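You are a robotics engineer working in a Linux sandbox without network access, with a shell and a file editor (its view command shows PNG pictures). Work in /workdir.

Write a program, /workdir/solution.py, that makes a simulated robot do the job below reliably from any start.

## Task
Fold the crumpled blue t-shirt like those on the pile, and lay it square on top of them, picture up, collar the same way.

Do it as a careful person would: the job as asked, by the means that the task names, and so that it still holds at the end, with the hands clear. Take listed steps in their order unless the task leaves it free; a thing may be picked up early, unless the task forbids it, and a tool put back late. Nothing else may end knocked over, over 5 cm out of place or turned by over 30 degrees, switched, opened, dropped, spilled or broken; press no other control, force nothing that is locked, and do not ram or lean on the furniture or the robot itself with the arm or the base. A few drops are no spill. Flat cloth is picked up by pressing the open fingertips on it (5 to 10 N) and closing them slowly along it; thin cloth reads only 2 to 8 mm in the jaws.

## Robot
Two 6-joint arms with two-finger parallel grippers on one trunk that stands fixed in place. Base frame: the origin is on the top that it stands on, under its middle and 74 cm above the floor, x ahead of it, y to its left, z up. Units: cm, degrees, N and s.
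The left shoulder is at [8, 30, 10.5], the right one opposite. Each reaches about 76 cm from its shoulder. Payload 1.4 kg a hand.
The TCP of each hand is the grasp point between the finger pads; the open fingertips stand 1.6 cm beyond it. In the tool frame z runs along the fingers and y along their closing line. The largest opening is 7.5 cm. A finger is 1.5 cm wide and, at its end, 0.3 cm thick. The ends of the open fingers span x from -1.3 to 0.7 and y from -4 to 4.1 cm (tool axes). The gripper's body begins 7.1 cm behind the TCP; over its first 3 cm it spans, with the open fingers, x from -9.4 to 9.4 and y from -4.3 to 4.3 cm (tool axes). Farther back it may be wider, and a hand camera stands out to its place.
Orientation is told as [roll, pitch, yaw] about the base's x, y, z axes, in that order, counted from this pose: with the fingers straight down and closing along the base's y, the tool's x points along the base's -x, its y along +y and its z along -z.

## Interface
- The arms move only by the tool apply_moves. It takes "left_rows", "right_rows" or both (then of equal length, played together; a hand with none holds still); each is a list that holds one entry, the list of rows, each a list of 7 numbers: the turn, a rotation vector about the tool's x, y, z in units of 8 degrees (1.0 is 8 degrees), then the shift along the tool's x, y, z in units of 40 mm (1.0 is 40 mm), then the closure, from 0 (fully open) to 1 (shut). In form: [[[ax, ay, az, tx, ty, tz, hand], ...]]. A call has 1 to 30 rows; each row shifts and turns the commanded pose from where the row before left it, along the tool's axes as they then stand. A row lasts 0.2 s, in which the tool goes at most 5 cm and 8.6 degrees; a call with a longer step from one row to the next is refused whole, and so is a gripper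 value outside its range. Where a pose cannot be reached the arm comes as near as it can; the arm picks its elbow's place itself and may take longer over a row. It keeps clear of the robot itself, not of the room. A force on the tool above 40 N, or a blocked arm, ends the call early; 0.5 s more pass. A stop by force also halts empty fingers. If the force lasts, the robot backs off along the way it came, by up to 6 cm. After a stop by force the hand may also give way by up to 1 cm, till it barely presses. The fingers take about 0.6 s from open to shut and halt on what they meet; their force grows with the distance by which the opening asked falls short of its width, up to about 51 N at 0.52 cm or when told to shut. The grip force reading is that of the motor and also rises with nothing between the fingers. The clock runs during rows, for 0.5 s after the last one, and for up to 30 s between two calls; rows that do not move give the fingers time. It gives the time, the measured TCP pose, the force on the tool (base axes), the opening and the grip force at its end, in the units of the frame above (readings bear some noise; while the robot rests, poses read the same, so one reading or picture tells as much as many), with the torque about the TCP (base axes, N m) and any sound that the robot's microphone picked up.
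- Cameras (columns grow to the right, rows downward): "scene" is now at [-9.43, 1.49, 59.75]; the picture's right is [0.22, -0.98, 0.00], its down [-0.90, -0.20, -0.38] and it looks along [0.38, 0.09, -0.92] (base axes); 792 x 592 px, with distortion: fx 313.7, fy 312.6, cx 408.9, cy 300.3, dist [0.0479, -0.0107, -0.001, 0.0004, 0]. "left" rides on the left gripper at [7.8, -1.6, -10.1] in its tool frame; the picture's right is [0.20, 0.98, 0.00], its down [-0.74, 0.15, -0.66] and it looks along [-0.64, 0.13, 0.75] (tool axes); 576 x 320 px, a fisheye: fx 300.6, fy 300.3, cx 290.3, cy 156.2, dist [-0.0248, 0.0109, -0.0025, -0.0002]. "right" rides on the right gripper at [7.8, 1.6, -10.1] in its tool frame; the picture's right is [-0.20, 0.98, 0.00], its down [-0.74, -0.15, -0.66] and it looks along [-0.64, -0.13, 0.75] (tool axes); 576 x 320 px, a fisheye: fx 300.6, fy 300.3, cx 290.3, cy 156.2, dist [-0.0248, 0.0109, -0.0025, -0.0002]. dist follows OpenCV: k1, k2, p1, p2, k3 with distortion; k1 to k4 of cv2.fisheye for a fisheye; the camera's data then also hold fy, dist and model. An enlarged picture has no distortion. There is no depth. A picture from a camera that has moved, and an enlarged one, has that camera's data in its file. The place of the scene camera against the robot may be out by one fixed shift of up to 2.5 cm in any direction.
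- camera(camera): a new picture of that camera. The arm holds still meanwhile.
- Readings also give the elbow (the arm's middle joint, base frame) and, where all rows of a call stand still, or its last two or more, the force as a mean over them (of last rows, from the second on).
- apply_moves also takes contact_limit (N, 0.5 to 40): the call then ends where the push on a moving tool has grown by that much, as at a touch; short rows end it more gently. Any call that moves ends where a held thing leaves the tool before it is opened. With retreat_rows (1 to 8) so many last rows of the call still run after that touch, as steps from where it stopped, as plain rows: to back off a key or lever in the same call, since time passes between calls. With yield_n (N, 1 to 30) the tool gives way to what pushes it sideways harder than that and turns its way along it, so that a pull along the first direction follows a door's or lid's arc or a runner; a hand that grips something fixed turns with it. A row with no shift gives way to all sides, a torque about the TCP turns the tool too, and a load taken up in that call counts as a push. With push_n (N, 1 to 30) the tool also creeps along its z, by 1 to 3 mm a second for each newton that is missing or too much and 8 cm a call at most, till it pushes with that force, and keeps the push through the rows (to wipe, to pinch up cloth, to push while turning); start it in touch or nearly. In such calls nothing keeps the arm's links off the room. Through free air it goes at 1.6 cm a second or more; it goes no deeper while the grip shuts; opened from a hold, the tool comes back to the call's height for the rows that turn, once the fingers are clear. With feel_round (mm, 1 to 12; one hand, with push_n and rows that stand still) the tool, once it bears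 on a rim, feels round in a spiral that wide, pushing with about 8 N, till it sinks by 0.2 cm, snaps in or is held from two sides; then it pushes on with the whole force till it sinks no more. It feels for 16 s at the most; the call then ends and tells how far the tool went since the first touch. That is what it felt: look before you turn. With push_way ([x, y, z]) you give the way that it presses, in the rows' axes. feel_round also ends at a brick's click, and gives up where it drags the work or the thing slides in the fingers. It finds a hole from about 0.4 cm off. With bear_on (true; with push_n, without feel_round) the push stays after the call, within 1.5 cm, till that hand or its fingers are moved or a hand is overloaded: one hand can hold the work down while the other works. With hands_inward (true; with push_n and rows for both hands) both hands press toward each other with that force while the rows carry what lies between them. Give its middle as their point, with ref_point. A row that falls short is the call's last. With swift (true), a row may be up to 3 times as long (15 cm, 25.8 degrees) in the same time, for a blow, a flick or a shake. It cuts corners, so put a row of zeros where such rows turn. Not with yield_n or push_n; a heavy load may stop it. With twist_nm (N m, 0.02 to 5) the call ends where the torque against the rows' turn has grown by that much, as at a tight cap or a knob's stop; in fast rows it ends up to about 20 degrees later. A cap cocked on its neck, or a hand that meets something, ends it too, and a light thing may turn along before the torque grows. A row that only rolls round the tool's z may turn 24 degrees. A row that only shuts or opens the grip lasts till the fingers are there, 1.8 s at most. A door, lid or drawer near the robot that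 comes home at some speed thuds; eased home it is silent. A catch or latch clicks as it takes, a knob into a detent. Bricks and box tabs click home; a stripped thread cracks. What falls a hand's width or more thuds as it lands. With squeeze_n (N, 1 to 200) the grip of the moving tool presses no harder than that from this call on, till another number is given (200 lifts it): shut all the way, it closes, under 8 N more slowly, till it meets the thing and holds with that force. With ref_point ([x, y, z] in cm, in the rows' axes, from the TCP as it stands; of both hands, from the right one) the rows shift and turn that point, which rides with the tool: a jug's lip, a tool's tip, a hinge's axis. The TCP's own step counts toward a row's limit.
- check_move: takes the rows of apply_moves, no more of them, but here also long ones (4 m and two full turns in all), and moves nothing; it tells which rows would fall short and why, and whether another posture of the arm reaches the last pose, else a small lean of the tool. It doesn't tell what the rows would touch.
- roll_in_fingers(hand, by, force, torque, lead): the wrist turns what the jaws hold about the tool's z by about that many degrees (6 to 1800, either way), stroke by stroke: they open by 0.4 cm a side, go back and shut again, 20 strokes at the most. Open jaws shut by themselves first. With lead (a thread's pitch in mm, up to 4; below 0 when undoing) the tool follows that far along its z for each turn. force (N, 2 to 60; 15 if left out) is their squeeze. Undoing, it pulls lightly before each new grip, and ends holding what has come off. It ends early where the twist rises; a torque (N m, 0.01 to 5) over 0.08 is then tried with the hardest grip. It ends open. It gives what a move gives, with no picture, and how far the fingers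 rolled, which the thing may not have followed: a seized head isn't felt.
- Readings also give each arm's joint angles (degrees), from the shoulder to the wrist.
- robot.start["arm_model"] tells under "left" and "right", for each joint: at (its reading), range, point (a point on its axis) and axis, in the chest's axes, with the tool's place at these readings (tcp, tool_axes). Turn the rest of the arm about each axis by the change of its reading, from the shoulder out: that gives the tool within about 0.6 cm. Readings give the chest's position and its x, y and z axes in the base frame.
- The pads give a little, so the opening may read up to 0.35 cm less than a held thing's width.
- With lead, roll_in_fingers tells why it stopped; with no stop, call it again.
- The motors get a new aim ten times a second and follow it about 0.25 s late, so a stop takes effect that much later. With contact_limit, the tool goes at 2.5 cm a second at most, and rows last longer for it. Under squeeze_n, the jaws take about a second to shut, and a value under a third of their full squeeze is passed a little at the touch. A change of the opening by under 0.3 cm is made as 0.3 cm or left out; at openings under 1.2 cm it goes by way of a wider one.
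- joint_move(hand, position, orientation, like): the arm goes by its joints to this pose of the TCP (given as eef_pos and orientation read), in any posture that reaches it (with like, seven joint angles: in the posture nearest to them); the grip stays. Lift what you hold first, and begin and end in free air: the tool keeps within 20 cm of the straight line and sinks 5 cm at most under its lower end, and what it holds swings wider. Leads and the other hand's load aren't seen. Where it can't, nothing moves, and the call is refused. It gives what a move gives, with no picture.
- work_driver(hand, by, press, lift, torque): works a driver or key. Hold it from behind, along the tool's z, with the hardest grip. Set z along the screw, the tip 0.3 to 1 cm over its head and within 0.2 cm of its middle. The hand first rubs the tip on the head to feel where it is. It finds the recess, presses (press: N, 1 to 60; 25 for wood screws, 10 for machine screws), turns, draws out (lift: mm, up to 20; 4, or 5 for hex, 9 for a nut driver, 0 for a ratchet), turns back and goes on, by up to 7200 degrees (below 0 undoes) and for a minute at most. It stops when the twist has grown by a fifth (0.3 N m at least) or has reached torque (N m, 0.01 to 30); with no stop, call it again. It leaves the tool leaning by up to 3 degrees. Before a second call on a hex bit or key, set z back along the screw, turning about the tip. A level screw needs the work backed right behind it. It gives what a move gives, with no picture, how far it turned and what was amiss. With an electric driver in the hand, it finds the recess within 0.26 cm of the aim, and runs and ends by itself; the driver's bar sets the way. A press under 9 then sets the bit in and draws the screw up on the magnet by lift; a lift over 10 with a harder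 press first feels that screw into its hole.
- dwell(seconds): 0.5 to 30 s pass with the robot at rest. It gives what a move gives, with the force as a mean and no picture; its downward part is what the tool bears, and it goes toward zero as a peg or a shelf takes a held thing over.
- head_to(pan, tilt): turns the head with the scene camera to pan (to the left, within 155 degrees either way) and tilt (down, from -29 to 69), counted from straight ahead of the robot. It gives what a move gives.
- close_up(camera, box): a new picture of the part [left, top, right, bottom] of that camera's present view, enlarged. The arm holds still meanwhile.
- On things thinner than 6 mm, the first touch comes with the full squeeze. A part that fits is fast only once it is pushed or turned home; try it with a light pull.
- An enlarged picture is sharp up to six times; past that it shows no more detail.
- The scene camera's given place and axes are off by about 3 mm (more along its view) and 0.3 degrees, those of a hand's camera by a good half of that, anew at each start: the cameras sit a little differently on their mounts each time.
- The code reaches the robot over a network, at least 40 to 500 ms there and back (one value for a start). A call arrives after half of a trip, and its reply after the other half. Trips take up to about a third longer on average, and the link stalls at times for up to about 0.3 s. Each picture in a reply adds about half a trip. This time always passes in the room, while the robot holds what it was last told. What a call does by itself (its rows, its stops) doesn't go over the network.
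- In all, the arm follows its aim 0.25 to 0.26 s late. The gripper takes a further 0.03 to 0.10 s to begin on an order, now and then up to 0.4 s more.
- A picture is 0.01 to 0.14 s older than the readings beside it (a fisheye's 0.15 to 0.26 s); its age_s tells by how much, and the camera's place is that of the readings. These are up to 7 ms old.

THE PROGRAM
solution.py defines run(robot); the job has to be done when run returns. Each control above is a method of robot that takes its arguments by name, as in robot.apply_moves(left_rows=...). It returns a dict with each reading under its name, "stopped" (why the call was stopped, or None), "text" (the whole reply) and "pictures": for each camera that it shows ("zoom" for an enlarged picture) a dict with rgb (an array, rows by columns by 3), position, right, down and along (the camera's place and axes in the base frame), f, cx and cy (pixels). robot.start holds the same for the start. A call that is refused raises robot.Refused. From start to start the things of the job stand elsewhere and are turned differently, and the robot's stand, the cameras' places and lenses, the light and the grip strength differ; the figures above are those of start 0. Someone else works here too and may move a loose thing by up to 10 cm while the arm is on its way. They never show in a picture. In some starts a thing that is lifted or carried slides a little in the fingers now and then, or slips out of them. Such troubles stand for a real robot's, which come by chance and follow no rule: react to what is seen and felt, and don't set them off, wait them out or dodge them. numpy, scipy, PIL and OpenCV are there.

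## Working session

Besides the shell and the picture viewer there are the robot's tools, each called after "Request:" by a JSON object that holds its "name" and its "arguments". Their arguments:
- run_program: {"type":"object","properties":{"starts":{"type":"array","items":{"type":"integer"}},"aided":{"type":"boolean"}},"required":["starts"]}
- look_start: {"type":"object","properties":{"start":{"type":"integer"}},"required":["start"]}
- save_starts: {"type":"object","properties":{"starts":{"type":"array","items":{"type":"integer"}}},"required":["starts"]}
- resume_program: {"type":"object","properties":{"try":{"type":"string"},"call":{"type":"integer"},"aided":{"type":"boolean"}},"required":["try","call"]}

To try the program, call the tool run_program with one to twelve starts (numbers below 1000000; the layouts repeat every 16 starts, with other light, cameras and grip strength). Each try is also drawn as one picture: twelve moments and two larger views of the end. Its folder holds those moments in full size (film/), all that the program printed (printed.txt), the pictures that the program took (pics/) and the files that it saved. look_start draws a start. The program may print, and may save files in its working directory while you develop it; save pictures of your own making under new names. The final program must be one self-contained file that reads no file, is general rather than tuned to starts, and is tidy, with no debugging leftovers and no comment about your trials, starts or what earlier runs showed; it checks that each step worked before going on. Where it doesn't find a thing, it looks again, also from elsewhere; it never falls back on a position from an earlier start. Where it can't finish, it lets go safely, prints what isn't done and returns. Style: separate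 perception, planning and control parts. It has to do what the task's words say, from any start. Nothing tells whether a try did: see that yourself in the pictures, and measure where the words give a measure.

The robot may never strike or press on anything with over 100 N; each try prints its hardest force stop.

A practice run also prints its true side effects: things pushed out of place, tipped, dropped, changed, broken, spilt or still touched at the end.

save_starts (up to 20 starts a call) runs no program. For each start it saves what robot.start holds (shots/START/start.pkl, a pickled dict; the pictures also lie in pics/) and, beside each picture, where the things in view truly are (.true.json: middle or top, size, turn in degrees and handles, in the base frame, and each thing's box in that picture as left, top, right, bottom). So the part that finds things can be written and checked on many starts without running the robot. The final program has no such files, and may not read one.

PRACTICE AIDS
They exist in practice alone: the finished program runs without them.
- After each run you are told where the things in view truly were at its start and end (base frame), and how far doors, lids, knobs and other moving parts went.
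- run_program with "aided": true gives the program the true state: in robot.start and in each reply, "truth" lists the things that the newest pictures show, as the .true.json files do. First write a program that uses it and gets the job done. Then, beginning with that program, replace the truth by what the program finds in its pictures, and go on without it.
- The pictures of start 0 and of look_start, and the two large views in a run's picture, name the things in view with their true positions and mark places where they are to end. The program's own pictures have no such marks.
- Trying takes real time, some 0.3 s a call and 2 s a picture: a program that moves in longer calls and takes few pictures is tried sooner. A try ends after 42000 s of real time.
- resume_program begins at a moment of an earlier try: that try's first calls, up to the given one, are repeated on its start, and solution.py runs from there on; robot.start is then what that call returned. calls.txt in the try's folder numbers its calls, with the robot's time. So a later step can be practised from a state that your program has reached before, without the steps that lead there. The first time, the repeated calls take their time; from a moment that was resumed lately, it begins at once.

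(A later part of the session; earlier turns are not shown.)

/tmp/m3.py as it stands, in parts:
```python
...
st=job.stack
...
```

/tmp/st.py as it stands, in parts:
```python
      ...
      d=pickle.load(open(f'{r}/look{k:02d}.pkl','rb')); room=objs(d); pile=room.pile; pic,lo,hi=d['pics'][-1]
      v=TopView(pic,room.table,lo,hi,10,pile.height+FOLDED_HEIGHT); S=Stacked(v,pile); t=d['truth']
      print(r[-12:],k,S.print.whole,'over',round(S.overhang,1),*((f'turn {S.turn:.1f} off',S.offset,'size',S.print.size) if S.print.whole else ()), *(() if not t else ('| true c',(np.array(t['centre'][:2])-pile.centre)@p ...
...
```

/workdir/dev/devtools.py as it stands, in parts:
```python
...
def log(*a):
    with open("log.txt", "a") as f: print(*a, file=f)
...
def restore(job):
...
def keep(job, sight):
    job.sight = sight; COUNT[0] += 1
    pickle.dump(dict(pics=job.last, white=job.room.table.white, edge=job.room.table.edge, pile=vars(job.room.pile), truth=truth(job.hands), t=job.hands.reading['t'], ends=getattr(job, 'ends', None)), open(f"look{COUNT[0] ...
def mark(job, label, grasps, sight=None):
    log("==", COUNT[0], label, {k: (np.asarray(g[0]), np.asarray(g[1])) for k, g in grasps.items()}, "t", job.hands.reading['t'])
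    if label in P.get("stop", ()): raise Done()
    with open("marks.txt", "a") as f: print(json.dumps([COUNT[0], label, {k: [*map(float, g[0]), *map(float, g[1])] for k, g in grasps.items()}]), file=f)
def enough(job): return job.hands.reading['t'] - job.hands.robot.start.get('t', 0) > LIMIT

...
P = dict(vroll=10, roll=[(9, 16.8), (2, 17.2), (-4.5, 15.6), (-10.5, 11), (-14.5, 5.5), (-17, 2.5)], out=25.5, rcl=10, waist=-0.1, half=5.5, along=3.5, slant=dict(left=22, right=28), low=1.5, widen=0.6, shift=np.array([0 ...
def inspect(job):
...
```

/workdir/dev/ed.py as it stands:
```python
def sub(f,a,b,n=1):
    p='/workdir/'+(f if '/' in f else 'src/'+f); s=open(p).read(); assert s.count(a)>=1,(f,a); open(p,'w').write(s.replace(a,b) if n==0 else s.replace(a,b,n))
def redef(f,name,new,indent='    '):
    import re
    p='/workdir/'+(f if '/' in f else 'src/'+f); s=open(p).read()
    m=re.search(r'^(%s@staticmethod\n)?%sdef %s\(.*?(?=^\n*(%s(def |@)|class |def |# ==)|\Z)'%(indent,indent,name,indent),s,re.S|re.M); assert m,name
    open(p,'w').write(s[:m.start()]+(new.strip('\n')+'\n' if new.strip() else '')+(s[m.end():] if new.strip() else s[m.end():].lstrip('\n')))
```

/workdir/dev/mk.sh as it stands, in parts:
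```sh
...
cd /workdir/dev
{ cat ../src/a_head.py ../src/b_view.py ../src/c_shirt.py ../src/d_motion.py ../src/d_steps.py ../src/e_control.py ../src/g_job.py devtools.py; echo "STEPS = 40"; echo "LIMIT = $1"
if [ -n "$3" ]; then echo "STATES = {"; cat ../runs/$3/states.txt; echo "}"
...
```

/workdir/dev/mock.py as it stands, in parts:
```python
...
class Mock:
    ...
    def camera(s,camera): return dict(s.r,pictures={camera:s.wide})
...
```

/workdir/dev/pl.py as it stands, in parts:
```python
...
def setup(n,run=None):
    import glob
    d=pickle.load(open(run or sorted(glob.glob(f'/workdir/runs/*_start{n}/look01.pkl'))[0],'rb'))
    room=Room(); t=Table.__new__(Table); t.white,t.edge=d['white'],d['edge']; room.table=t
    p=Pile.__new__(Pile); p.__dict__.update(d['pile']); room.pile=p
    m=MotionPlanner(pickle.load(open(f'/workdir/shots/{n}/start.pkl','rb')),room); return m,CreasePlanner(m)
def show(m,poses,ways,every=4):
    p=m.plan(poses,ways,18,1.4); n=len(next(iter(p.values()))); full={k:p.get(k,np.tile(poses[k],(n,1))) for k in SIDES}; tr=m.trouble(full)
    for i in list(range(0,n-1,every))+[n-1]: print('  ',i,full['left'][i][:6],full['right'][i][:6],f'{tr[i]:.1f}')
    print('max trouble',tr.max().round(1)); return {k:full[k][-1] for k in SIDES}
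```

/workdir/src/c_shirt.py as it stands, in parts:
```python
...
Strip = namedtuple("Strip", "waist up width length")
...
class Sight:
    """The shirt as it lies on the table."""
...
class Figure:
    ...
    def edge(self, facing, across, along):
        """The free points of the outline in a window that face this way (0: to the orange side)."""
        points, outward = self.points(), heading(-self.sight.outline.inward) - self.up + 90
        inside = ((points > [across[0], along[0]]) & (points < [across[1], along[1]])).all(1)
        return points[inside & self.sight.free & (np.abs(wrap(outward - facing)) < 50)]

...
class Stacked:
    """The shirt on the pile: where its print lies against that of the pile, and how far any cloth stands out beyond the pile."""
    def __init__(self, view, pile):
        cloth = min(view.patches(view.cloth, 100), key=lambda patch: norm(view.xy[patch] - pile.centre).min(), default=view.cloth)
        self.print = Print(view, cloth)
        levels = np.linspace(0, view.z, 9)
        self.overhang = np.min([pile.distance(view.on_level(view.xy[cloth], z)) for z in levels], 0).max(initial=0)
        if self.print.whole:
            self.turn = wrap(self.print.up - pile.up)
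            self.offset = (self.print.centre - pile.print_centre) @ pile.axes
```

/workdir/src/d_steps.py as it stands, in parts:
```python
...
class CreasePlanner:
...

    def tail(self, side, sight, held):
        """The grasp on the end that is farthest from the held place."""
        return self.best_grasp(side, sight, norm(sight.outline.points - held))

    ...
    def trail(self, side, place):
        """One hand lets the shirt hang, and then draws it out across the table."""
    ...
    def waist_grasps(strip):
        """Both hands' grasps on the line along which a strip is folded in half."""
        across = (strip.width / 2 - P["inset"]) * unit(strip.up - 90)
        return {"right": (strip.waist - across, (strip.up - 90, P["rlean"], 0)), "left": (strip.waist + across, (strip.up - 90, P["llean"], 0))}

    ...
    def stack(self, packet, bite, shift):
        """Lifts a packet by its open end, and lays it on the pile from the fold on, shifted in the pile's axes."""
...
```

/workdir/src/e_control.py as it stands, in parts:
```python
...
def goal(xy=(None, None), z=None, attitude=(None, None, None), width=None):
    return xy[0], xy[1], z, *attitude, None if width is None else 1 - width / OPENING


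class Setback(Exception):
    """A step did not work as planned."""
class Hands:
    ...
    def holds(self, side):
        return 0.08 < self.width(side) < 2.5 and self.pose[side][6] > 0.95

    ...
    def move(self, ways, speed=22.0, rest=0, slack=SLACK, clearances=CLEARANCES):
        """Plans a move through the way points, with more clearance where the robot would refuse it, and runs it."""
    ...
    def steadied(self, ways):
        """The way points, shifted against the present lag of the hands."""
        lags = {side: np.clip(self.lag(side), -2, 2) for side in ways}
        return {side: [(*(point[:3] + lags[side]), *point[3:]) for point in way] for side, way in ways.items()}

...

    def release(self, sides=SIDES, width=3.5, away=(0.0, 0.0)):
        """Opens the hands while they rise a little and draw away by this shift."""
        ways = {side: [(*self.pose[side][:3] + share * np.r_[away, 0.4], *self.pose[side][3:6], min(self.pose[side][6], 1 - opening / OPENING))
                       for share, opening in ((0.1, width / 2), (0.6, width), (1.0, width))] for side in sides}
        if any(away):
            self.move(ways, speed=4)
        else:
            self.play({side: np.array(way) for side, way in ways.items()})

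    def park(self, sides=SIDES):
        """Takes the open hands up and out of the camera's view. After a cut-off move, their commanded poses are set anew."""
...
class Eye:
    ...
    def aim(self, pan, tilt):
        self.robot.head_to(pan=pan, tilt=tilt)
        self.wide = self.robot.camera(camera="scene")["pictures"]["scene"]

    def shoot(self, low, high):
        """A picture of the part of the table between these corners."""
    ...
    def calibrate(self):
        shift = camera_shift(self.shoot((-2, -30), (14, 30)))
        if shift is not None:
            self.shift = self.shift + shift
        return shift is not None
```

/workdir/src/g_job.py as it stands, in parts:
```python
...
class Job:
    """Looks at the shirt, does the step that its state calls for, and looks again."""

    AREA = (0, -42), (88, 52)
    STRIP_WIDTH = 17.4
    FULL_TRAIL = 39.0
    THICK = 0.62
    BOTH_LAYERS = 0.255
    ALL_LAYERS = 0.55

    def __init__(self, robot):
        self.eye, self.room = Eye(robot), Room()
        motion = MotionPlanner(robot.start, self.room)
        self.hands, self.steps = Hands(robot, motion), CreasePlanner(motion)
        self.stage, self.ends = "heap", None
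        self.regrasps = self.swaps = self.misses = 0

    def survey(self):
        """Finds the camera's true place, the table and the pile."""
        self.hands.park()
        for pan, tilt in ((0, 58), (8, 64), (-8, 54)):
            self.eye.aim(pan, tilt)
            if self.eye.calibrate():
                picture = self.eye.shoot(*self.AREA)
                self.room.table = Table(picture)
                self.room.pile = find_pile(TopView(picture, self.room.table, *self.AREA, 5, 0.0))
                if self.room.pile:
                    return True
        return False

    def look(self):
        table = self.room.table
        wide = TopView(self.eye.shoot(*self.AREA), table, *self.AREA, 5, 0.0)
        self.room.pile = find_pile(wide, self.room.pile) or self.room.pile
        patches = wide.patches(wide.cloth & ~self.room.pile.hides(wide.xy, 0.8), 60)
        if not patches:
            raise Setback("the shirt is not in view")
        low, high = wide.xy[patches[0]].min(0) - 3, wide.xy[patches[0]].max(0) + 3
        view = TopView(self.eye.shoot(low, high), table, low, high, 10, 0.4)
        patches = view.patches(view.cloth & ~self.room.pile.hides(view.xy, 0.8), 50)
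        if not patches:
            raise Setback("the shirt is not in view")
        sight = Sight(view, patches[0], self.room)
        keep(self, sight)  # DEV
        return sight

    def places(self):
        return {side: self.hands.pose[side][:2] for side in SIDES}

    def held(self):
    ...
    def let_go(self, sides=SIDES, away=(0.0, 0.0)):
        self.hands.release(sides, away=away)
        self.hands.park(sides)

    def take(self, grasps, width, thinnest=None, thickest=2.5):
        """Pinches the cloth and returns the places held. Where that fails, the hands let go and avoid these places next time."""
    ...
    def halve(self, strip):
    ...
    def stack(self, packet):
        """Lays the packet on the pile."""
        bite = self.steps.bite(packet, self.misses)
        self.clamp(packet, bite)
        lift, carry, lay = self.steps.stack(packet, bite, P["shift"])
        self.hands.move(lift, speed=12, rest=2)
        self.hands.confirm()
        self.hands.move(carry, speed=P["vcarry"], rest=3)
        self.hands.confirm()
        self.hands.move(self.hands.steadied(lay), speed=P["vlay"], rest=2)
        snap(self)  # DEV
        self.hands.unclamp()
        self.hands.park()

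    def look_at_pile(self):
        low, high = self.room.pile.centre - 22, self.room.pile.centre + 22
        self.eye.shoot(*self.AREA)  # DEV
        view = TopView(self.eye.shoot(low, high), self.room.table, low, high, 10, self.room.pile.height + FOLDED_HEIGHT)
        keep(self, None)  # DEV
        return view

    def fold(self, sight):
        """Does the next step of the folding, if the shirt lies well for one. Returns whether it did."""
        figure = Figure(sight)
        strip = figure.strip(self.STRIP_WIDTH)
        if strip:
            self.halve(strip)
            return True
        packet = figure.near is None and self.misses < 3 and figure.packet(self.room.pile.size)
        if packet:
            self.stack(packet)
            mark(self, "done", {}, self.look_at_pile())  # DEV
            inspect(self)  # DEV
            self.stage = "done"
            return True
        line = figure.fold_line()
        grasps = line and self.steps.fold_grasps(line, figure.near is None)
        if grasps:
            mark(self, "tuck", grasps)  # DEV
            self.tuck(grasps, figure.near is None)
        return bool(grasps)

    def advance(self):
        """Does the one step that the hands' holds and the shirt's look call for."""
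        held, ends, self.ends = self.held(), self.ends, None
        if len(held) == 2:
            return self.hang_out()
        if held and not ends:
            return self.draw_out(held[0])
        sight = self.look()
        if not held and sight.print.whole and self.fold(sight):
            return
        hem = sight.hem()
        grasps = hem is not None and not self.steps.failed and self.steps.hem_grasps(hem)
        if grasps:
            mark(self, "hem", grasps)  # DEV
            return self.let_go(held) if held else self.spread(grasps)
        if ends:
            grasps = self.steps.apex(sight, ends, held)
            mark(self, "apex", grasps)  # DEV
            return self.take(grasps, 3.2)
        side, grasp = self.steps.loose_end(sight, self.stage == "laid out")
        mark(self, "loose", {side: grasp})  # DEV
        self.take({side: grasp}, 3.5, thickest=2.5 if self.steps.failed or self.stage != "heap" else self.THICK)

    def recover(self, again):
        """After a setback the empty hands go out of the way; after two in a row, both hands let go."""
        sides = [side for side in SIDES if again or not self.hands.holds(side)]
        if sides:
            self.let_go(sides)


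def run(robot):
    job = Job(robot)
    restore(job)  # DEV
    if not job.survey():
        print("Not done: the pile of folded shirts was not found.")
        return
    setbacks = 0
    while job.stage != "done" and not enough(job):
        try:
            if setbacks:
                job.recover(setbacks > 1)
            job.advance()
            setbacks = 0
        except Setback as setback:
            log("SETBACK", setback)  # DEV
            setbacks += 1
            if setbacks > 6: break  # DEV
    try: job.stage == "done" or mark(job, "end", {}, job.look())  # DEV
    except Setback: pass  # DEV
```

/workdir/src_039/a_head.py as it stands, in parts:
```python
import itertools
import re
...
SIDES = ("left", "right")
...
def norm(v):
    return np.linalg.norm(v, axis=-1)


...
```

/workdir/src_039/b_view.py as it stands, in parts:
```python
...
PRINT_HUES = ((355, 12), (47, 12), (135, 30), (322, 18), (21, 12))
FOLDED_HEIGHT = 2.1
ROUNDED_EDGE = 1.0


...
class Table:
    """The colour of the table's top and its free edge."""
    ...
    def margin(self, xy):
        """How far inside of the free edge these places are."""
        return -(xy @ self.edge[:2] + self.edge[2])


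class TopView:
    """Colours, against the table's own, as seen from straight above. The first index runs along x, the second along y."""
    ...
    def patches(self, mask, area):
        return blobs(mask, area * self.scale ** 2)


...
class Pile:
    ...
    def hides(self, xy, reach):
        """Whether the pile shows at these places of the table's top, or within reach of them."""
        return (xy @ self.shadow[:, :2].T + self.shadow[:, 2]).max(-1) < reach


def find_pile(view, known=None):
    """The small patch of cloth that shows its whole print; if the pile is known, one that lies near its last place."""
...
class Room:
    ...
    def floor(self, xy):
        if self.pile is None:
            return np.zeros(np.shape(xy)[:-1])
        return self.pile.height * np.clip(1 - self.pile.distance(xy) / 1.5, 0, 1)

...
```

View /workdir/pics/t.png

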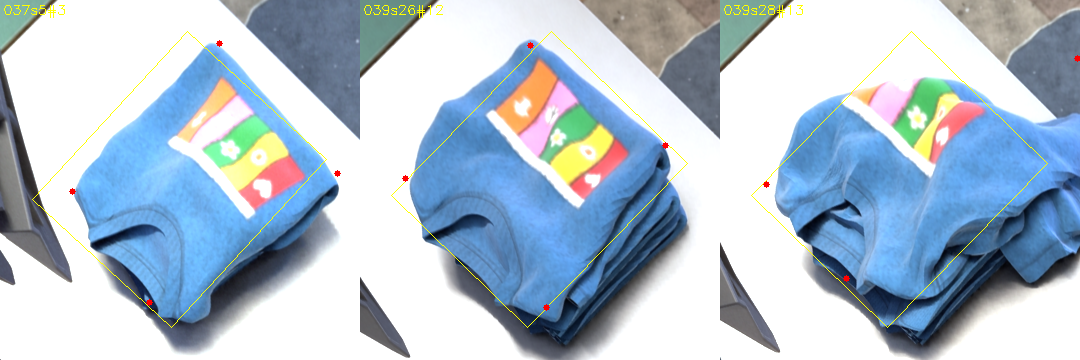

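```bash
cd /workdir; cat > /tmp/e2.py <<'E'
exec(open('/workdir/dev/ed.py').read())
sub('c_shirt.py','''            self.offset = (self.print.centre - pile.print_centre) @ pile.axes
''','''            self.offset = (self.print.centre - pile.print_centre) @ pile.axes

    def fault(self):
        """What is amiss, in words; None if the shirt lies well."""
        if not self.print.whole:
            return "its picture does not show whole"
        if abs(self.turn) > 9:
            return "it lies askew"
        if self.overhang > 3.0 or np.abs(self.offset).max() > 3.0:
            return "it stands out beyond the pile"
        return None
''')
sub('b_view.py','FOLDED_HEIGHT = 2.1\n','FOLDED_HEIGHT = 2.1\nFRESH_HEIGHT = 3.0\n')
sub('dev/st.py','pile.height+FOLDED_HEIGHT','pile.height+FRESH_HEIGHT')
sub('d_steps.py','''    def tail(self''','''    def off_pile(self):
        """The hand that reaches the shirt on the pile best, and its grasp."""
        pile = self.room.pile
        options = [(*self.grasp(side, xy, pile.up, 90), side) for side in SIDES for xy in pile.centre + [[0, 0], [-4, 4], [4, 4]] @ pile.axes.T]
        cost, grasp, side = min(options, key=lambda option: option[0] + 3 * any(norm(option[1][0] - place) < 2 for place in self.failed))
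        return side, grasp

    def tail(self''')
redef('g_job.py','survey','''
    def survey(self):
        """Finds the camera's true place, the table and the pile."""
        self.hands.park()
        for view in self.VIEWS:
            self.eye.aim(*view)
            if self.eye.calibrate():
                picture = self.eye.shoot(*self.AREA)
                self.room.table = Table(picture)
                self.room.pile = find_pile(TopView(picture, self.room.table, *self.AREA, 5, 0.0))
                if self.room.pile:
                    return True
        return False

    def shirt_in(self, view):
        return next(iter(view.patches(view.cloth & ~self.room.pile.hides(view.xy, 0.8), 50)), None)
''')
redef('g_job.py','look','''
    def look(self):
        """Finds the pile again, and the shirt on the table; if need be, from other poses of the head."""
        for attempt, pose in enumerate(self.VIEWS):
            if attempt:
                self.eye.aim(*pose)
            view = TopView(self.eye.shoot(*self.AREA), self.room.table, *self.AREA, 5, 0.0)
            self.room.pile = (self.stage != "stacked" and find_pile(view, self.room.pile)) or self.room.pile
            cloth = self.shirt_in(view)
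            if cloth is not None:
                low, high = view.xy[cloth].min(0) - 3, view.xy[cloth].max(0) + 3
                view = TopView(self.eye.shoot(low, high), self.room.table, low, high, 10, 0.4)
                cloth = self.shirt_in(view)
            if cloth is not None:
                sight = Sight(view, cloth, self.room)
                keep(self, sight)  # DEV
                return sight
        raise Setback("the shirt is not in view")
''')
sub('g_job.py','(self.stage != "stacked" and find_pile(view, self.room.pile)) or self.room.pile','find_pile(view, self.room.pile) or self.room.pile')
sub('g_job.py','''    STRIP_WIDTH''','''    VIEWS = (0, 58), (8, 64), (-8, 54)
    STRIP_WIDTH''')
sub('g_job.py','''        self.hands.move(self.hands.steadied(lay), speed=P["vlay"], rest=2)
''','''        self.hands.move(self.hands.steadied(lay), speed=P["vlay"], rest=2)
        self.stage = "stacked"
''')
redef('g_job.py','look_at_pile','''
    def review(self):
        """Checks the shirt on the pile. One that lies badly is taken off again, while there is time to fold it anew."""
        pile = self.room.pile
        low, high = pile.centre - 22, pile.centre + 22
        self.eye.shoot(*self.AREA)  # DEV
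        fault = Stacked(TopView(self.eye.shoot(low, high), self.room.table, low, high, 10, pile.height + FRESH_HEIGHT), pile).fault()
        keep(self, None); mark(self, "review", {}); log("   fault", fault); inspect(self)  # DEV
        fault = fault or P["force"]  # DEV
        if fault and self.hands.reading["t"] < self.LAST_RESTART:
            side, grasp = self.steps.off_pile()
            mark(self, "off", {side: grasp})  # DEV
            self.take({side: grasp}, 3.5)
            self.stage = "heap"
        else:
            self.stage, self.undone = "over", fault and f"the shirt is on the pile, but {fault}"
''')
sub('g_job.py','''            self.stack(packet)
            mark(self, "done", {}, self.look_at_pile())  # DEV
            inspect(self)  # DEV
            self.stage = "done"
''','''            self.stack(packet)
''')
sub('g_job.py','''        sight = self.look()
        if not held and sight''','''        if self.stage == "stacked":
            return self.review()
        sight = self.look()
        if not held and sight''')
sub('g_job.py','''    ALL_LAYERS = 0.55
''','''    ALL_LAYERS = 0.55
    LAST_RESTART, LAST_STEP = 1000.0, 1500.0
''')
sub('g_job.py','''        self.stage, self.ends = "heap", None
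''','''        self.stage, self.ends, self.undone = "heap", None, "the shirt is not folded and on the pile"
''')
s=open('/workdir/src/g_job.py').read()
s=s[:s.index('    def recover')]+'''    def recover(self, again):
        """After a setback the empty hands go out of the way; after two in a row, both hands put down what they hold."""
        held = self.held() if again else []
        if held:
            self.hands.lower(held)
        sides = [side for side in SIDES if again or not self.hands.holds(side)]
        if sides:
            self.let_go(sides)

    def work(self):
        setbacks = 0
        while self.stage != "over" and self.hands.reading["t"] < self.LAST_STEP and setbacks < 8:
            if enough(self): mark(self, "end", {}); return  # DEV
            try:
                if setbacks:
                    self.recover(setbacks > 1)
                self.advance()
                setbacks = 0
            except Setback as setback:
                log("SETBACK", setback)  # DEV
                setbacks += 1
        if self.stage != "over":
            with contextlib.suppress(Setback):
                self.recover(True)


def run(robot):
    job = Job(robot)
    restore(job)  # DEV
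    if job.survey():
        job.work()
    else:
        job.undone = "the pile of folded shirts was not found"
    print(f"Not done: {job.undone}." if job.undone else "Done: the shirt lies folded on the pile.")
'''
open('/workdir/src/g_job.py','w').write(s)
sub('a_head.py','import itertools','import contextlib\nimport itertools')
sub('e_control.py','''    def release(self''','''    def lower(self, sides):
        """Brings what the hands hold down to the table, well inside of its edge."""
        room, ways = self.planner.room, {}
        for side in sides:
            xy = self.pose[side][:2] - max(0, 12 - room.table.margin(self.pose[side][:2])) * room.table.edge[:2]
            ways[side] = [goal(xy, min(self.pose[side][2], room.floor(xy) + 6))]
        with contextlib.suppress(Setback):
            self.move(ways, speed=14)

    def release(self''')
sub('dev/devtools.py','snap=0)','snap=0, force=None)')
E
python3 /tmp/e2.py; cat > dev/x.py <<'E'
def snap(job):
    job.hands.robot.camera(camera="right"); job.hands.robot.camera(camera="left")
P["force"] = "forced"
E
dev/mk.sh 290 x.py; python3 /tmp/m3.py 5 039_start17:1,2,3,4,5,6,7,8,9,10 039_start26:12 2>&1 | tail -70
```

```text
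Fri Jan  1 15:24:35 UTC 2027
[spread>move] t=89.4 w=7 | l [ 44.8 -18.    1.8] a[-97  45   1] w0.3 | r [ 19.2 -18.    1.8] a[-65   0   0] w0.3 
[let_go>release] t=90.8 w=7 | l [ 44.8 -18.    2.2] a[-97  45   1] w3.5 | r [ 19.2 -18.    2.2] a[-65   0   0] w3.5 
[park>move] t=95.4 w=8 | l [24.9 34.7 20.5] a[14 20  0] w4.0 | r [ 25.5 -30.   20.5] a[ 0 20  0] w4.0 
== 7 tuck {'right': (([ 25.1, -18.3]), ([82.5,  0. ,  0. ])), 'left': (([23.5, 18.5]), ([-104.5,    0. ,    0. ]))} t 95.4
[press_and_close>move] t=100.0 w=8 | l [23.5 18.5  2.6] a[-105    0    0] w4.6 | r [ 25.1 -18.3   2.6] a[82  0  0] w4.6 
[pinch>press_and_close] t=102.8 w=8 | l [23.5 18.5 -0.7] a[-105    0    0] w0.3 | r [ 25.1 -18.3  -0.7] a[82  0  0] w0.3 
[tuck>move] t=107.4 w=8 | l [46.4 19.8 33. ] a[-113   -4   36] w0.3 | r [ 44.5 -17.   33. ] a[ 80   8 -40] w0.3 
[tuck>move] t=113.2 w=9 | l [16.5 21.8  1.2] a[-107   -8    8] w0.3 | r [ 14.5 -15.8   1.2] a[ 75  -6 -20] w0.3 
[release>move] t=115.0 w=9 | l [15.  21.9  1.6] a[-113  -17    4] w3.5 | r [ 13.  -15.7   1.6] a[ 75  -6 -20] w3.5 
[park>move] t=120.0 w=9 | l [24.9 34.7 20.5] a[14 20  0] w4.0 | r [ 25.5 -30.   20.5] a[ 0 20  0] w4.0 
== 8 tuck {'right': (([ 30.7, -16.2]), ([104.5,   0. ,   0. ])), 'left': (([31. , 21.4]), ([-90.5,   0. ,   0. ]))} t 120.0
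[press_and_close>move] t=124.4 w=9 | l [31.  21.4  2.5] a[-90   0   0] w4.6 | r [ 30.7 -16.2   2.5] a[105   0   0] w4.6 
[pinch>press_and_close] t=127.2 w=9 | l [31.  21.4 -0.8] a[-90   0   0] w0.3 | r [ 30.7 -16.2  -0.8] a[105   0   0] w0.3 
[tuck>move] t=130.4 w=9 | l [17.  21.5 15.5] a[-88  11   7] w0.3 | r [ 16.7 -16.1  15.5] a[104   6  -3] w0.3 
[tuck>move] t=133.8 w=9 | l [32.  21.8  1.2] a[-90   0 -10] w0.3 | r [ 31.7 -16.7   1.2] a[105   0  10] w0.3 
[let_go>release] t=135.2 w=9 | l [32.  21.8  1.6] a[-90   0 -10] w3.5 | r [ 31.7 -16.7   1.6] a[105   0  10] w3.5 
[park>move] t=139.6 w=9 | l [24.9 34.7 20.5] a[14 20  0] w4.0 | r [ 25.5 -30.   20.5] a[ 0 20  0] w4.0 
   strip [ -8.6   8.4 -27.   16.9   1.4]
== 9 strip {'right': (([17.7,  2.9]), ([ 0.1, 42. ,  0. ])), 'left': (([30.3,  2.9]), ([  0.1, -10. ,   0. ]))} t 139.6
[press_and_close>move] t=142.8 w=10 | l [30.3  2.9  2.4] a[  0 -11   0] w7.0 | r [17.4  2.7  2.4] a[-2 24  0] w7.0 
[pinch>press_and_close] t=145.6 w=10 | l [30.3  2.9 -0.9] a[  0 -11   0] w0.3 | r [17.4  2.7 -0.9] a[-2 24  0] w0.3 
[halve>move] t=148.8 w=10 | l [32.2 14.2 17.7] a[ 12  -5 -20] w0.3 | r [18.8 14.1 17.7] a[12 46  8] w0.3 
[halve>move] t=153.4 w=10 | l [ 32.2 -13.3   2.6] a[10 -1 -7] w0.3 | r [ 18.8 -13.3   2.6] a[-3 48  0] w0.3 
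[halve>release] t=154.8 w=10 | l [ 32.2 -13.3   3. ] a[10 -1 -7] w3.0 | r [ 18.8 -13.3   3. ] a[-3 48  0] w3.0 
[halve>move] t=156.6 w=10 | l [ 32.2 -17.3   6.5] a[ 12   2 -16] w3.0 | r [ 18.8 -17.3   6.5] a[-3 48  0] w3.0 
[park>move] t=160.4 w=11 | l [24.9 34.7 20.5] a[14 20  0] w4.0 | r [ 25.5 -30.   20.5] a[ 0 20  0] w4.0 
   packet [-9.3 -6.1] [ 9.1 17.2] 2.04931756102372 91.94846495080039
== 10 packet {'left': (([29.2, -2.8]), ([-88.1,  15. , -22. ])), 'right': (([18.2, -3.2]), ([ 91.9,  10. , -28. ]))} t 160.4
[clamp>move] t=164.6 w=11 | l [32.  -2.7  3.2] a[-88  16 -21] w6.5 | r [15.3 -3.3  3.7] a[ 95  15 -23] w6.5 
[clamp>clamp] t=168.6 w=11 | l [29.2 -2.8 -0.7] a[-88  16 -21] w0.7 | r [18.2 -3.2 -0.5] a[ 95  15 -23] w0.7 
[stack>move] t=172.4 w=11 | l [ 30.1 -10.8  21.6] a[-86  30   3] w0.7 | r [ 17.9 -11.2  21.6] a[ 92  10 -45] w0.7 
[stack>move] t=177.0 w=12 | l [56.9 24.3 22.3] a[-46  29  20] w0.7 | r [48.5 15.4 22.3] a[136  10 -55] w0.7 
[stack>move] t=180.6 w=12 | l [47.7 32.9  5.7] a[-42  20 -20] w0.7 | r [39.3 24.1  5.7] a[137  10 -45] w0.7 
[unclamp>move] t=183.6 w=12 | l [51.1 36.7  7.2] a[-39  24 -14] w3.0 | r [36.4 21.   7.9] a[137  10 -45] w3.5 
[park>move] t=188.6 w=12 | l [24.9 34.7 20.5] a[14 20  0] w4.0 | r [ 25.5 -30.   20.5] a[ 0 20  0] w4.0 
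== 11 review {} t 188.6
   fault it stands out beyond the pile
cpu 0.2
cpu 1.0
cpu 1.1
cpu 0.1
cpu 1.1
cpu 4.0
cpu 0.9
cpu 0.3
cpu 1.8
cpu 1.2
Traceback (most recent call last):
  File "/tmp/m3.py", line 22, in <module>
    while job.stage!='done' and r.pics: t=time.time(); job.advance(); print('cpu',round(time.time()-t,1))
                                                       ~~~~~~~~~~~^^
  File "/workdir/solution.py", line 1292, in advance
    return self.review()
           ~~~~~~~~~~~^^
  File "/workdir/solution.py", line 1256, in review
    keep(self, None); mark(self, "review", {}); log("   fault", fault); inspect(self)  # DEV
                                                                        ~~~~~~~^^^^^^
  File "/workdir/solution.py", line 1418, in inspect
    job.eye.shoot(pile.centre - 15, pile.centre + 15)
    ~~~~~~~~~~~~~^^^^^^^^^^^^^^^^^^^^^^^^^^^^^^^^^^^^
  File "/workdir/solution.py", line 1390, in spy
    job.last = getattr(job, 'last', [])[-1:] + [(shoot(low, high), low, high)]; return job.last[-1][0]
                                                 ~~~~~^^^^^^^^^^^
  File "/workdir/solution.py", line 1057, in shoot
    picture = self.robot.close_up(camera="scene", box=[int(v) for v in box])["pictures"]["zoom"]
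              ~~~~~~~~~~~~~~~~~~~^^^^^^^^^^^^^^^^^^^^^^^^^^^^^^^^^^^^^^^^^^^
  File "/tmp/m3.py", line 7, in close_up
    return dict(s.r,pictures={'zoom':s.pics.pop(0)})
                                     ~~~~~~~~~~^^^
IndexError: pop from empty list
```

```bash
cd /workdir; python3 - <<'E'
exec(open('/workdir/dev/ed.py').read())
sub('g_job.py','if again or not self.hands.holds(side)]','if again or self.stage == "stacked" or not self.hands.holds(side)]')
E
cat > /tmp/a.py <<'E'
exec(open('/workdir/dev/pl.py').read())
import re
exec(re.search(r'^P = dict.*$',open('/workdir/dev/devtools.py').read(),re.M).group(0))
park={'left':np.array([24.9,34.7,20.5,14,20,0,.5]),'right':np.array([25.5,-30,20.5,0,20,0,.5])}
for n,f in ((0,'039_start16'),(1,'039_start17'),(8,'039_start24')):
    m,c=setup(n,f'/workdir/runs/{f}/look01.pkl'); side,(xy,att)=c.off_pile(); print(n,side,xy,att)
    poses=dict(park); poses[side]=np.r_[xy,3.2,att,1]
    hang,lay=c.trail(side,poses[side]); poses=show(m,poses,hang,8); 
    for cx in (22,23.5,26):
      s=Strip(np.array([cx,2.]),90,17,43); g=c.waist_grasps(s); w=c.halve({k:g[k][0] for k in g},s); print(cx,np.array(w['left'][0][:3]),np.array(w['left'][-1][:3]),np.array(w['right'][-1][:3]))
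E
python3 /tmp/a.py; dev/mk.sh 290 x.py
```

```text
0 left [37.3 21.6] [-45.1   0.    0. ]
   0 [ 37.3  21.6   4.2 -45.1   0.1   0. ] [ 25.5 -30.   20.5   0.   20.    0. ] 0.0
   8 [ 30.9  12.3  25.  -50.   24.4   3.8] [ 25.5 -30.   20.5   0.   20.    0. ] 0.0
   16 [ 19.   -6.9  40.8 -61.6  59.8  -4.3] [ 25.5 -30.   20.5   0.   20.    0. ] 0.0
   21 [ 19.  -15.5  51.5 -62.5  86.7  -7.6] [ 25.5 -30.   20.5   0.   20.    0. ] 0.0
max trouble 0.0
22 [32.2 13.6 17.4] [ 32.2 -13.3   2.6] [ 18.8 -13.3   2.6]
23.5 [32.2 13.6 17.4] [ 32.2 -13.3   2.6] [ 18.8 -13.3   2.6]
26 [32.7 14.1 17.4] [ 32.7 -12.8   2.6] [ 19.3 -12.8   2.6]
1 left [40.9 24.8] [-43.7   0.    0. ]
   0 [ 40.9  24.8   4.2 -43.7   0.4  -0.8] [ 25.5 -30.   20.5   0.   20.    0. ] 0.0
   8 [ 34.2  15.6  24.1 -48.3  28.3   5.6] [ 25.5 -30.   20.5   0.   20.    0. ] 0.0
   16 [ 20.4  -3.1  37.2 -60.4  64.3  -4. ] [ 25.5 -30.   20.5   0.   20.    0. ] 0.0
   23 [ 19.  -15.5  51.5 -65.3  86.5  -6. ] [ 25.5 -30.   20.5   0.   20.    0. ] 0.0
max trouble 0.0
22 [32.2 13.6 17.4] [ 32.2 -13.3   2.6] [ 18.8 -13.3   2.6]
23.5 [32.2 13.6 17.4] [ 32.2 -13.3   2.6] [ 18.8 -13.3   2.6]
26 [32.7 14.1 17.4] [ 32.7 -12.8   2.6] [ 19.3 -12.8   2.6]
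8 left [48.1 32.2] [45.6  0.   0. ]
   0 [48.1 32.2  4.3 45.7  0.6  0.2] [ 25.5 -30.   20.5   0.   20.    0. ] 0.0
   8 [41.3 23.4 22.6 20.6 19.3 -8.3] [ 25.5 -30.   20.5   0.   20.    0. ] 0.0
   16 [ 25.9   3.9  33.5 -36.1  44.1  -5.8] [ 25.5 -30.   20.5   0.   20.    0. ] 0.0
   24 [ 19.  -11.1  46.  -61.8  85.2  -9.7] [ 25.5 -30.   20.5   0.   20.    0. ] 0.0
   27 [ 19.  -15.5  51.5 -64.8  86.4 -10.2] [ 25.5 -30.   20.5   0.   20.    0. ] 0.0
max trouble 0.0
22 [32.2 13.6 17.4] [ 32.2 -13.3   2.6] [ 18.8 -13.3   2.6]
23.5 [32.2 13.6 17.4] [ 32.2 -13.3   2.6] [ 18.8 -13.3   2.6]
26 [32.7 14.1 17.4] [ 32.7 -12.8   2.6] [ 19.3 -12.8   2.6]
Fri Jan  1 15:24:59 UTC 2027
```

Request:
{"name": "run_program", "arguments": {"starts": [32,34,33,35,36,37,39,43,40,41,42,44], "aided": true}}

```text
start 32: the program ran to its end; ended at 304 s after 196 calls; force stops 0; side effects: shirt is still touched; picture: runs/040_start32/film.png
truly, at the start (base frame, cm): blue t-shirt middle [20.4, -3.6, 2.4], its own corners (two of the hem, then the upper outer ends) [[18.2, -5.6, 0.1], [20.7, -5.6, 0.1], [23.6, 0.8, 0.1], [22.9, -11.4, 0.7]], the middle of its top edge [17.5, 1.7, 1.0], 23% lying open; folded blue t-shirt middle [42.7, 21.7, 3.1], turned 46.0 degrees; folded blue t-shirt middle [43.3, 22.2, 1.0], turned 44.0 degrees
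truly, at the end (base frame, cm): blue t-shirt middle [16.5, 2.6, 1.7], its own corners (two of the hem, then the upper outer ends) [[16.8, -3.9, 0.2], [12.0, -14.1, 1.5], [29.9, -7.1, 0.1], [11.3, 19.4, 1.5]], the middle of its top edge [22.8, 16.8, 0.2], 41% lying open; folded blue t-shirt middle [42.7, 21.6, 3.1], turned 46.0 degrees; folded blue t-shirt middle [43.3, 22.2, 1.0], turned 44.0 degrees
Not done: the shirt is not folded and on the pile.

start 34: the program ran to its end; ended at 303 s after 175 calls; force stops 0; side effects: shirt is still touched; picture: runs/040_start34/film.png
truly, at the start (base frame, cm): blue t-shirt middle [15.9, -4.8, 2.4], its own corners (two of the hem, then the upper outer ends) [[14.4, -7.5, 0.1], [16.8, -6.7, 0.1], [17.5, 0.4, 0.1], [20.7, -11.5, 0.7]], the middle of its top edge [11.5, -0.7, 1.0], 23% lying open; folded blue t-shirt middle [42.7, 21.7, 3.1], turned 46.0 degrees; folded blue t-shirt middle [43.3, 22.2, 1.0], turned 44.0 degrees
truly, at the end (base frame, cm): blue t-shirt middle [19.5, 6.2, 1.5], its own corners (two of the hem, then the upper outer ends) [[13.5, -16.2, 0.2], [30.5, -13.1, 0.5], [22.1, 11.7, 0.1], [17.2, 6.1, 0.1]], the middle of its top edge [14.3, 19.9, 1.0], 43% lying open; folded blue t-shirt middle [42.7, 21.7, 3.1], turned 46.0 degrees; folded blue t-shirt middle [43.3, 22.2, 1.0], turned 44.0 degrees
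Not done: the shirt is not folded and on the pile.

start 33: the program ran to its end; ended at 307 s after 192 calls; force stops 0; side effects: shirt is still touched; picture: runs/040_start33/film.png
truly, at the start (base frame, cm): blue t-shirt middle [26.2, -1.0, 2.4], its own corners (two of the hem, then the upper outer ends) [[25.0, -3.8, 0.1], [27.2, -2.8, 0.1], [27.3, 4.3, 0.1], [31.7, -7.2, 0.7]], the middle of its top edge [21.3, 2.6, 1.0], 24% lying open; folded blue t-shirt middle [46.2, 25.2, 3.1], turned 46.0 degrees; folded blue t-shirt middle [46.9, 25.7, 1.0], turned 44.0 degrees
truly, at the end (base frame, cm): blue t-shirt middle [15.6, 3.8, 1.5], its own corners (two of the hem, then the upper outer ends) [[11.8, -11.0, 0.7], [18.4, -7.8, 0.6], [16.5, 23.5, 2.7], [28.7, -6.6, 0.1]], the middle of its top edge [22.8, 17.6, 0.6], 43% lying open; folded blue t-shirt middle [46.2, 25.2, 3.1], turned 46.0 degrees; folded blue t-shirt middle [46.9, 25.7, 1.0], turned 44.0 degrees
Not done: the shirt is not folded and on the pile.

start 35: the program ran to its end; ended at 293 s after 186 calls; force stops 2, the hardest at 40 N; side effects: shirt is still touched; picture: runs/040_start35/film.png
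truly, at the start (base frame, cm): blue t-shirt middle [18.0, 1.6, 2.4], its own corners (two of the hem, then the upper outer ends) [[17.0, -1.2, 0.1], [19.2, 0.0, 0.1], [18.7, 7.0, 0.1], [24.0, -4.0, 0.7]], the middle of its top edge [12.9, 4.9, 1.0], 23% lying open; folded blue t-shirt middle [46.2, 25.2, 3.1], turned 46.0 degrees; folded blue t-shirt middle [46.9, 25.7, 1.0], turned 44.0 degrees
truly, at the end (base frame, cm): blue t-shirt middle [20.5, 5.4, 1.8], its own corners (two of the hem, then the upper outer ends) [[17.1, -10.2, 0.4], [28.7, -13.0, 0.1], [16.8, 6.8, 0.1], [12.3, 4.7, 0.3]], the middle of its top edge [17.3, 20.5, 0.2], 34% lying open; folded blue t-shirt middle [46.2, 25.2, 3.1], turned 46.0 degrees; folded blue t-shirt middle [46.9, 25.7, 1.0], turned 44.0 degrees
Not done: the shirt is not folded and on the pile.

start 36: the program ran to its end; ended at 292 s after 194 calls; force stops 0; side effects: shirt is still touched; picture: runs/040_start36/film.png
truly, at the start (base frame, cm): blue t-shirt middle [17.6, -1.0, 2.4], its own corners (two of the hem, then the upper outer ends) [[16.1, -3.6, 0.1], [18.5, -2.9, 0.1], [19.4, 4.2, 0.1], [22.3, -7.8, 0.7]], the middle of its top edge [13.3, 3.2, 1.0], 24% lying open; folded blue t-shirt middle [46.2, 25.2, 3.1], turned 46.0 degrees; folded blue t-shirt middle [46.9, 25.7, 1.0], turned 44.0 degrees
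truly, at the end (base frame, cm): blue t-shirt middle [17.6, -1.0, 2.0], its own corners (two of the hem, then the upper outer ends) [[11.3, 18.9, 1.0], [26.8, 16.6, 0.2], [23.1, -11.6, 0.1], [15.6, -12.7, 7.1]], the middle of its top edge [11.7, -12.5, 2.1], 39% lying open; folded blue t-shirt middle [46.2, 25.2, 3.1], turned 46.0 degrees; folded blue t-shirt middle [46.9, 25.7, 1.0], turned 44.0 degrees
Not done: the shirt is not folded and on the pile.

start 37: the program ran to its end; ended at 309 s after 189 calls; force stops 0; side effects: shirt is still touched; picture: runs/040_start37/film.png
truly, at the start (base frame, cm): blue t-shirt middle [27.2, 3.4, 2.4], its own corners (two of the hem, then the upper outer ends) [[26.1, 0.6, 0.1], [28.3, 1.7, 0.1], [28.2, 8.8, 0.1], [32.9, -2.6, 0.7]], the middle of its top edge [22.3, 6.9, 1.0], 24% lying open; folded blue t-shirt middle [46.2, 25.2, 3.1], turned 46.0 degrees; folded blue t-shirt middle [46.9, 25.7, 1.0], turned 44.0 degrees
truly, at the end (base frame, cm): blue t-shirt middle [19.6, 7.7, 1.2], its own corners (two of the hem, then the upper outer ends) [[12.3, -15.0, 0.6], [32.4, -6.1, 0.2], [24.7, 28.2, 0.7], [28.1, 8.9, 0.1]], the middle of its top edge [13.3, 24.6, 1.0], 41% lying open; folded blue t-shirt middle [45.9, 24.9, 3.1], turned 48.0 degrees; folded blue t-shirt middle [46.5, 25.5, 1.0], turned 45.0 degrees
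Not done: the shirt is not folded and on the pile.

start 39: the program ran to its end; ended at 304 s after 184 calls; force stops 0; side effects: none; picture: runs/040_start39/film.png
truly, at the start (base frame, cm): blue t-shirt middle [22.9, -8.0, 2.4], its own corners (two of the hem, then the upper outer ends) [[21.1, -10.5, 0.1], [23.5, -10.0, 0.1], [25.2, -3.1, 0.1], [26.8, -15.3, 0.7]], the middle of its top edge [19.0, -3.4, 1.0], 23% lying open; folded blue t-shirt middle [46.2, 25.2, 3.1], turned 46.0 degrees; folded blue t-shirt middle [46.9, 25.7, 1.0], turned 44.0 degrees
truly, at the end (base frame, cm): blue t-shirt middle [16.9, 6.5, 1.8], its own corners (two of the hem, then the upper outer ends) [[11.8, -11.1, 0.2], [24.2, -9.7, 0.2], [22.3, 22.6, 0.7], [19.5, 11.0, 0.1]], the middle of its top edge [13.8, 22.7, 2.0], 30% lying open; folded blue t-shirt middle [46.2, 25.2, 3.1], turned 46.0 degrees; folded blue t-shirt middle [46.9, 25.7, 1.0], turned 44.0 degrees
Not done: the shirt is not folded and on the pile.

start 43: the program ran to its end; ended at 291 s after 190 calls; force stops 0; side effects: shirt is still touched; picture: runs/040_start43/film.png
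truly, at the start (base frame, cm): blue t-shirt middle [21.3, 5.4, 2.4], its own corners (two of the hem, then the upper outer ends) [[19.6, 2.9, 0.1], [22.0, 3.5, 0.1], [23.3, 10.5, 0.1], [25.6, -1.6, 0.7]], the middle of its top edge [17.1, 9.8, 1.0], 23% lying open; folded blue t-shirt middle [46.2, 25.2, 3.1], turned 46.0 degrees; folded blue t-shirt middle [46.9, 25.7, 1.0], turned 44.0 degrees
truly, at the end (base frame, cm): blue t-shirt middle [15.1, 4.7, 1.8], its own corners (two of the hem, then the upper outer ends) [[10.0, -13.2, 3.5], [25.7, 1.3, 0.8], [15.9, 22.6, 0.1], [22.3, -3.5, 0.1]], the middle of its top edge [9.8, 13.0, 2.3], 26% lying open; folded blue t-shirt middle [46.2, 25.2, 3.1], turned 46.0 degrees; folded blue t-shirt middle [46.9, 25.7, 1.0], turned 44.0 degrees
Not done: the shirt is not folded and on the pile.

start 40: the program ran to its end; ended at 306 s after 200 calls; force stops 0; side effects: shirt is still touched; picture: runs/040_start40/film.png
truly, at the start (base frame, cm): blue t-shirt middle [32.6, 6.7, 2.4], its own corners (two of the hem, then the upper outer ends) [[31.2, 4.1, 0.1], [33.6, 4.9, 0.1], [34.2, 11.9, 0.1], [37.5, 0.1, 0.7]], the middle of its top edge [28.2, 10.8, 1.0], 23% lying open; folded blue t-shirt middle [53.3, 32.3, 3.1], turned 46.0 degrees; folded blue t-shirt middle [54.0, 32.8, 1.0], turned 44.0 degrees
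truly, at the end (base frame, cm): blue t-shirt middle [15.9, 7.9, 1.3], its own corners (two of the hem, then the upper outer ends) [[31.6, 20.8, 0.2], [28.4, -7.4, 0.7], [15.2, -11.5, 0.1], [13.3, 13.8, 0.6]], the middle of its top edge [12.6, 11.9, 1.1], 49% lying open; folded blue t-shirt middle [53.1, 32.2, 3.1], turned 47.0 degrees; folded blue t-shirt middle [53.7, 32.7, 1.0], turned 44.0 degrees
Not done: the shirt is not folded and on the pile.

start 41: the program ran to its end; ended at 302 s after 172 calls; force stops 0; side effects: shirt is still touched; picture: runs/040_start41/film.png
truly, at the start (base frame, cm): blue t-shirt middle [33.7, 6.9, 2.4], its own corners (two of the hem, then the upper outer ends) [[32.5, 4.2, 0.1], [34.8, 5.2, 0.1], [34.9, 12.3, 0.1], [39.2, 0.7, 0.7]], the middle of its top edge [28.9, 10.6, 1.0], 23% lying open; folded blue t-shirt middle [53.3, 32.3, 3.1], turned 46.0 degrees; folded blue t-shirt middle [54.0, 32.8, 1.0], turned 44.0 degrees
truly, at the end (base frame, cm): blue t-shirt middle [21.7, 6.9, 1.8], its own corners (two of the hem, then the upper outer ends) [[15.0, -9.1, 0.2], [29.5, -13.2, 0.0], [23.5, 7.9, 0.1], [15.6, 7.9, 0.1]], the middle of its top edge [16.8, 21.7, 0.5], 32% lying open; folded blue t-shirt middle [53.3, 32.3, 3.1], turned 46.0 degrees; folded blue t-shirt middle [54.0, 32.8, 1.0], turned 44.0 degrees
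Not done: the shirt is not folded and on the pile.

start 42: the program ran to its end; ended at 313 s after 170 calls; force stops 3, the hardest at 40 N; side effects: shirt is still touched; picture: runs/040_start42/film.png
truly, at the start (base frame, cm): blue t-shirt middle [30.0, 9.1, 2.4], its own corners (two of the hem, then the upper outer ends) [[28.1, 6.7, 0.1], [30.6, 7.1, 0.1], [32.6, 13.9, 0.1], [33.6, 1.6, 0.7]], the middle of its top edge [26.4, 13.9, 1.0], 23% lying open; folded blue t-shirt middle [53.3, 32.3, 3.1], turned 46.0 degrees; folded blue t-shirt middle [54.0, 32.8, 1.0], turned 44.0 degrees
truly, at the end (base frame, cm): blue t-shirt middle [23.4, -8.3, 1.9], its own corners (two of the hem, then the upper outer ends) [[20.3, -6.8, 0.2], [20.8, -2.5, 0.1], [24.2, 2.5, 0.1], [17.4, -4.4, 0.5]], the middle of its top edge [22.7, -1.4, 1.8], 22% lying open; folded blue t-shirt middle [53.3, 32.3, 3.1], turned 46.0 degrees; folded blue t-shirt middle [54.0, 32.8, 1.0], turned 44.0 degrees
Not done: the shirt is not folded and on the pile.

start 44: the program ran to its end; ended at 293 s after 178 calls; force stops 0; side effects: shirt is still touched; picture: runs/040_start44/film.png
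truly, at the start (base frame, cm): blue t-shirt middle [30.0, 8.8, 2.4], its own corners (two of the hem, then the upper outer ends) [[27.6, 7.0, 0.1], [30.0, 6.7, 0.1], [33.6, 12.9, 0.1], [31.7, 0.8, 0.7]], the middle of its top edge [27.6, 14.4, 1.0], 23% lying open; folded blue t-shirt middle [53.3, 32.3, 3.1], turned 46.0 degrees; folded blue t-shirt middle [54.0, 32.8, 1.0], turned 44.0 degrees
truly, at the end (base frame, cm): blue t-shirt middle [17.9, 5.9, 1.8], its own corners (two of the hem, then the upper outer ends) [[13.4, -6.2, 0.3], [21.9, -14.6, 0.2], [26.0, 0.8, 0.8], [15.2, 10.8, 0.1]], the middle of its top edge [18.9, 15.3, 0.5], 31% lying open; folded blue t-shirt middle [53.3, 32.2, 3.1], turned 46.0 degrees; folded blue t-shirt middle [53.9, 32.8, 1.0], turned 44.0 degrees
Not done: the shirt is not folded and on the pile.
```

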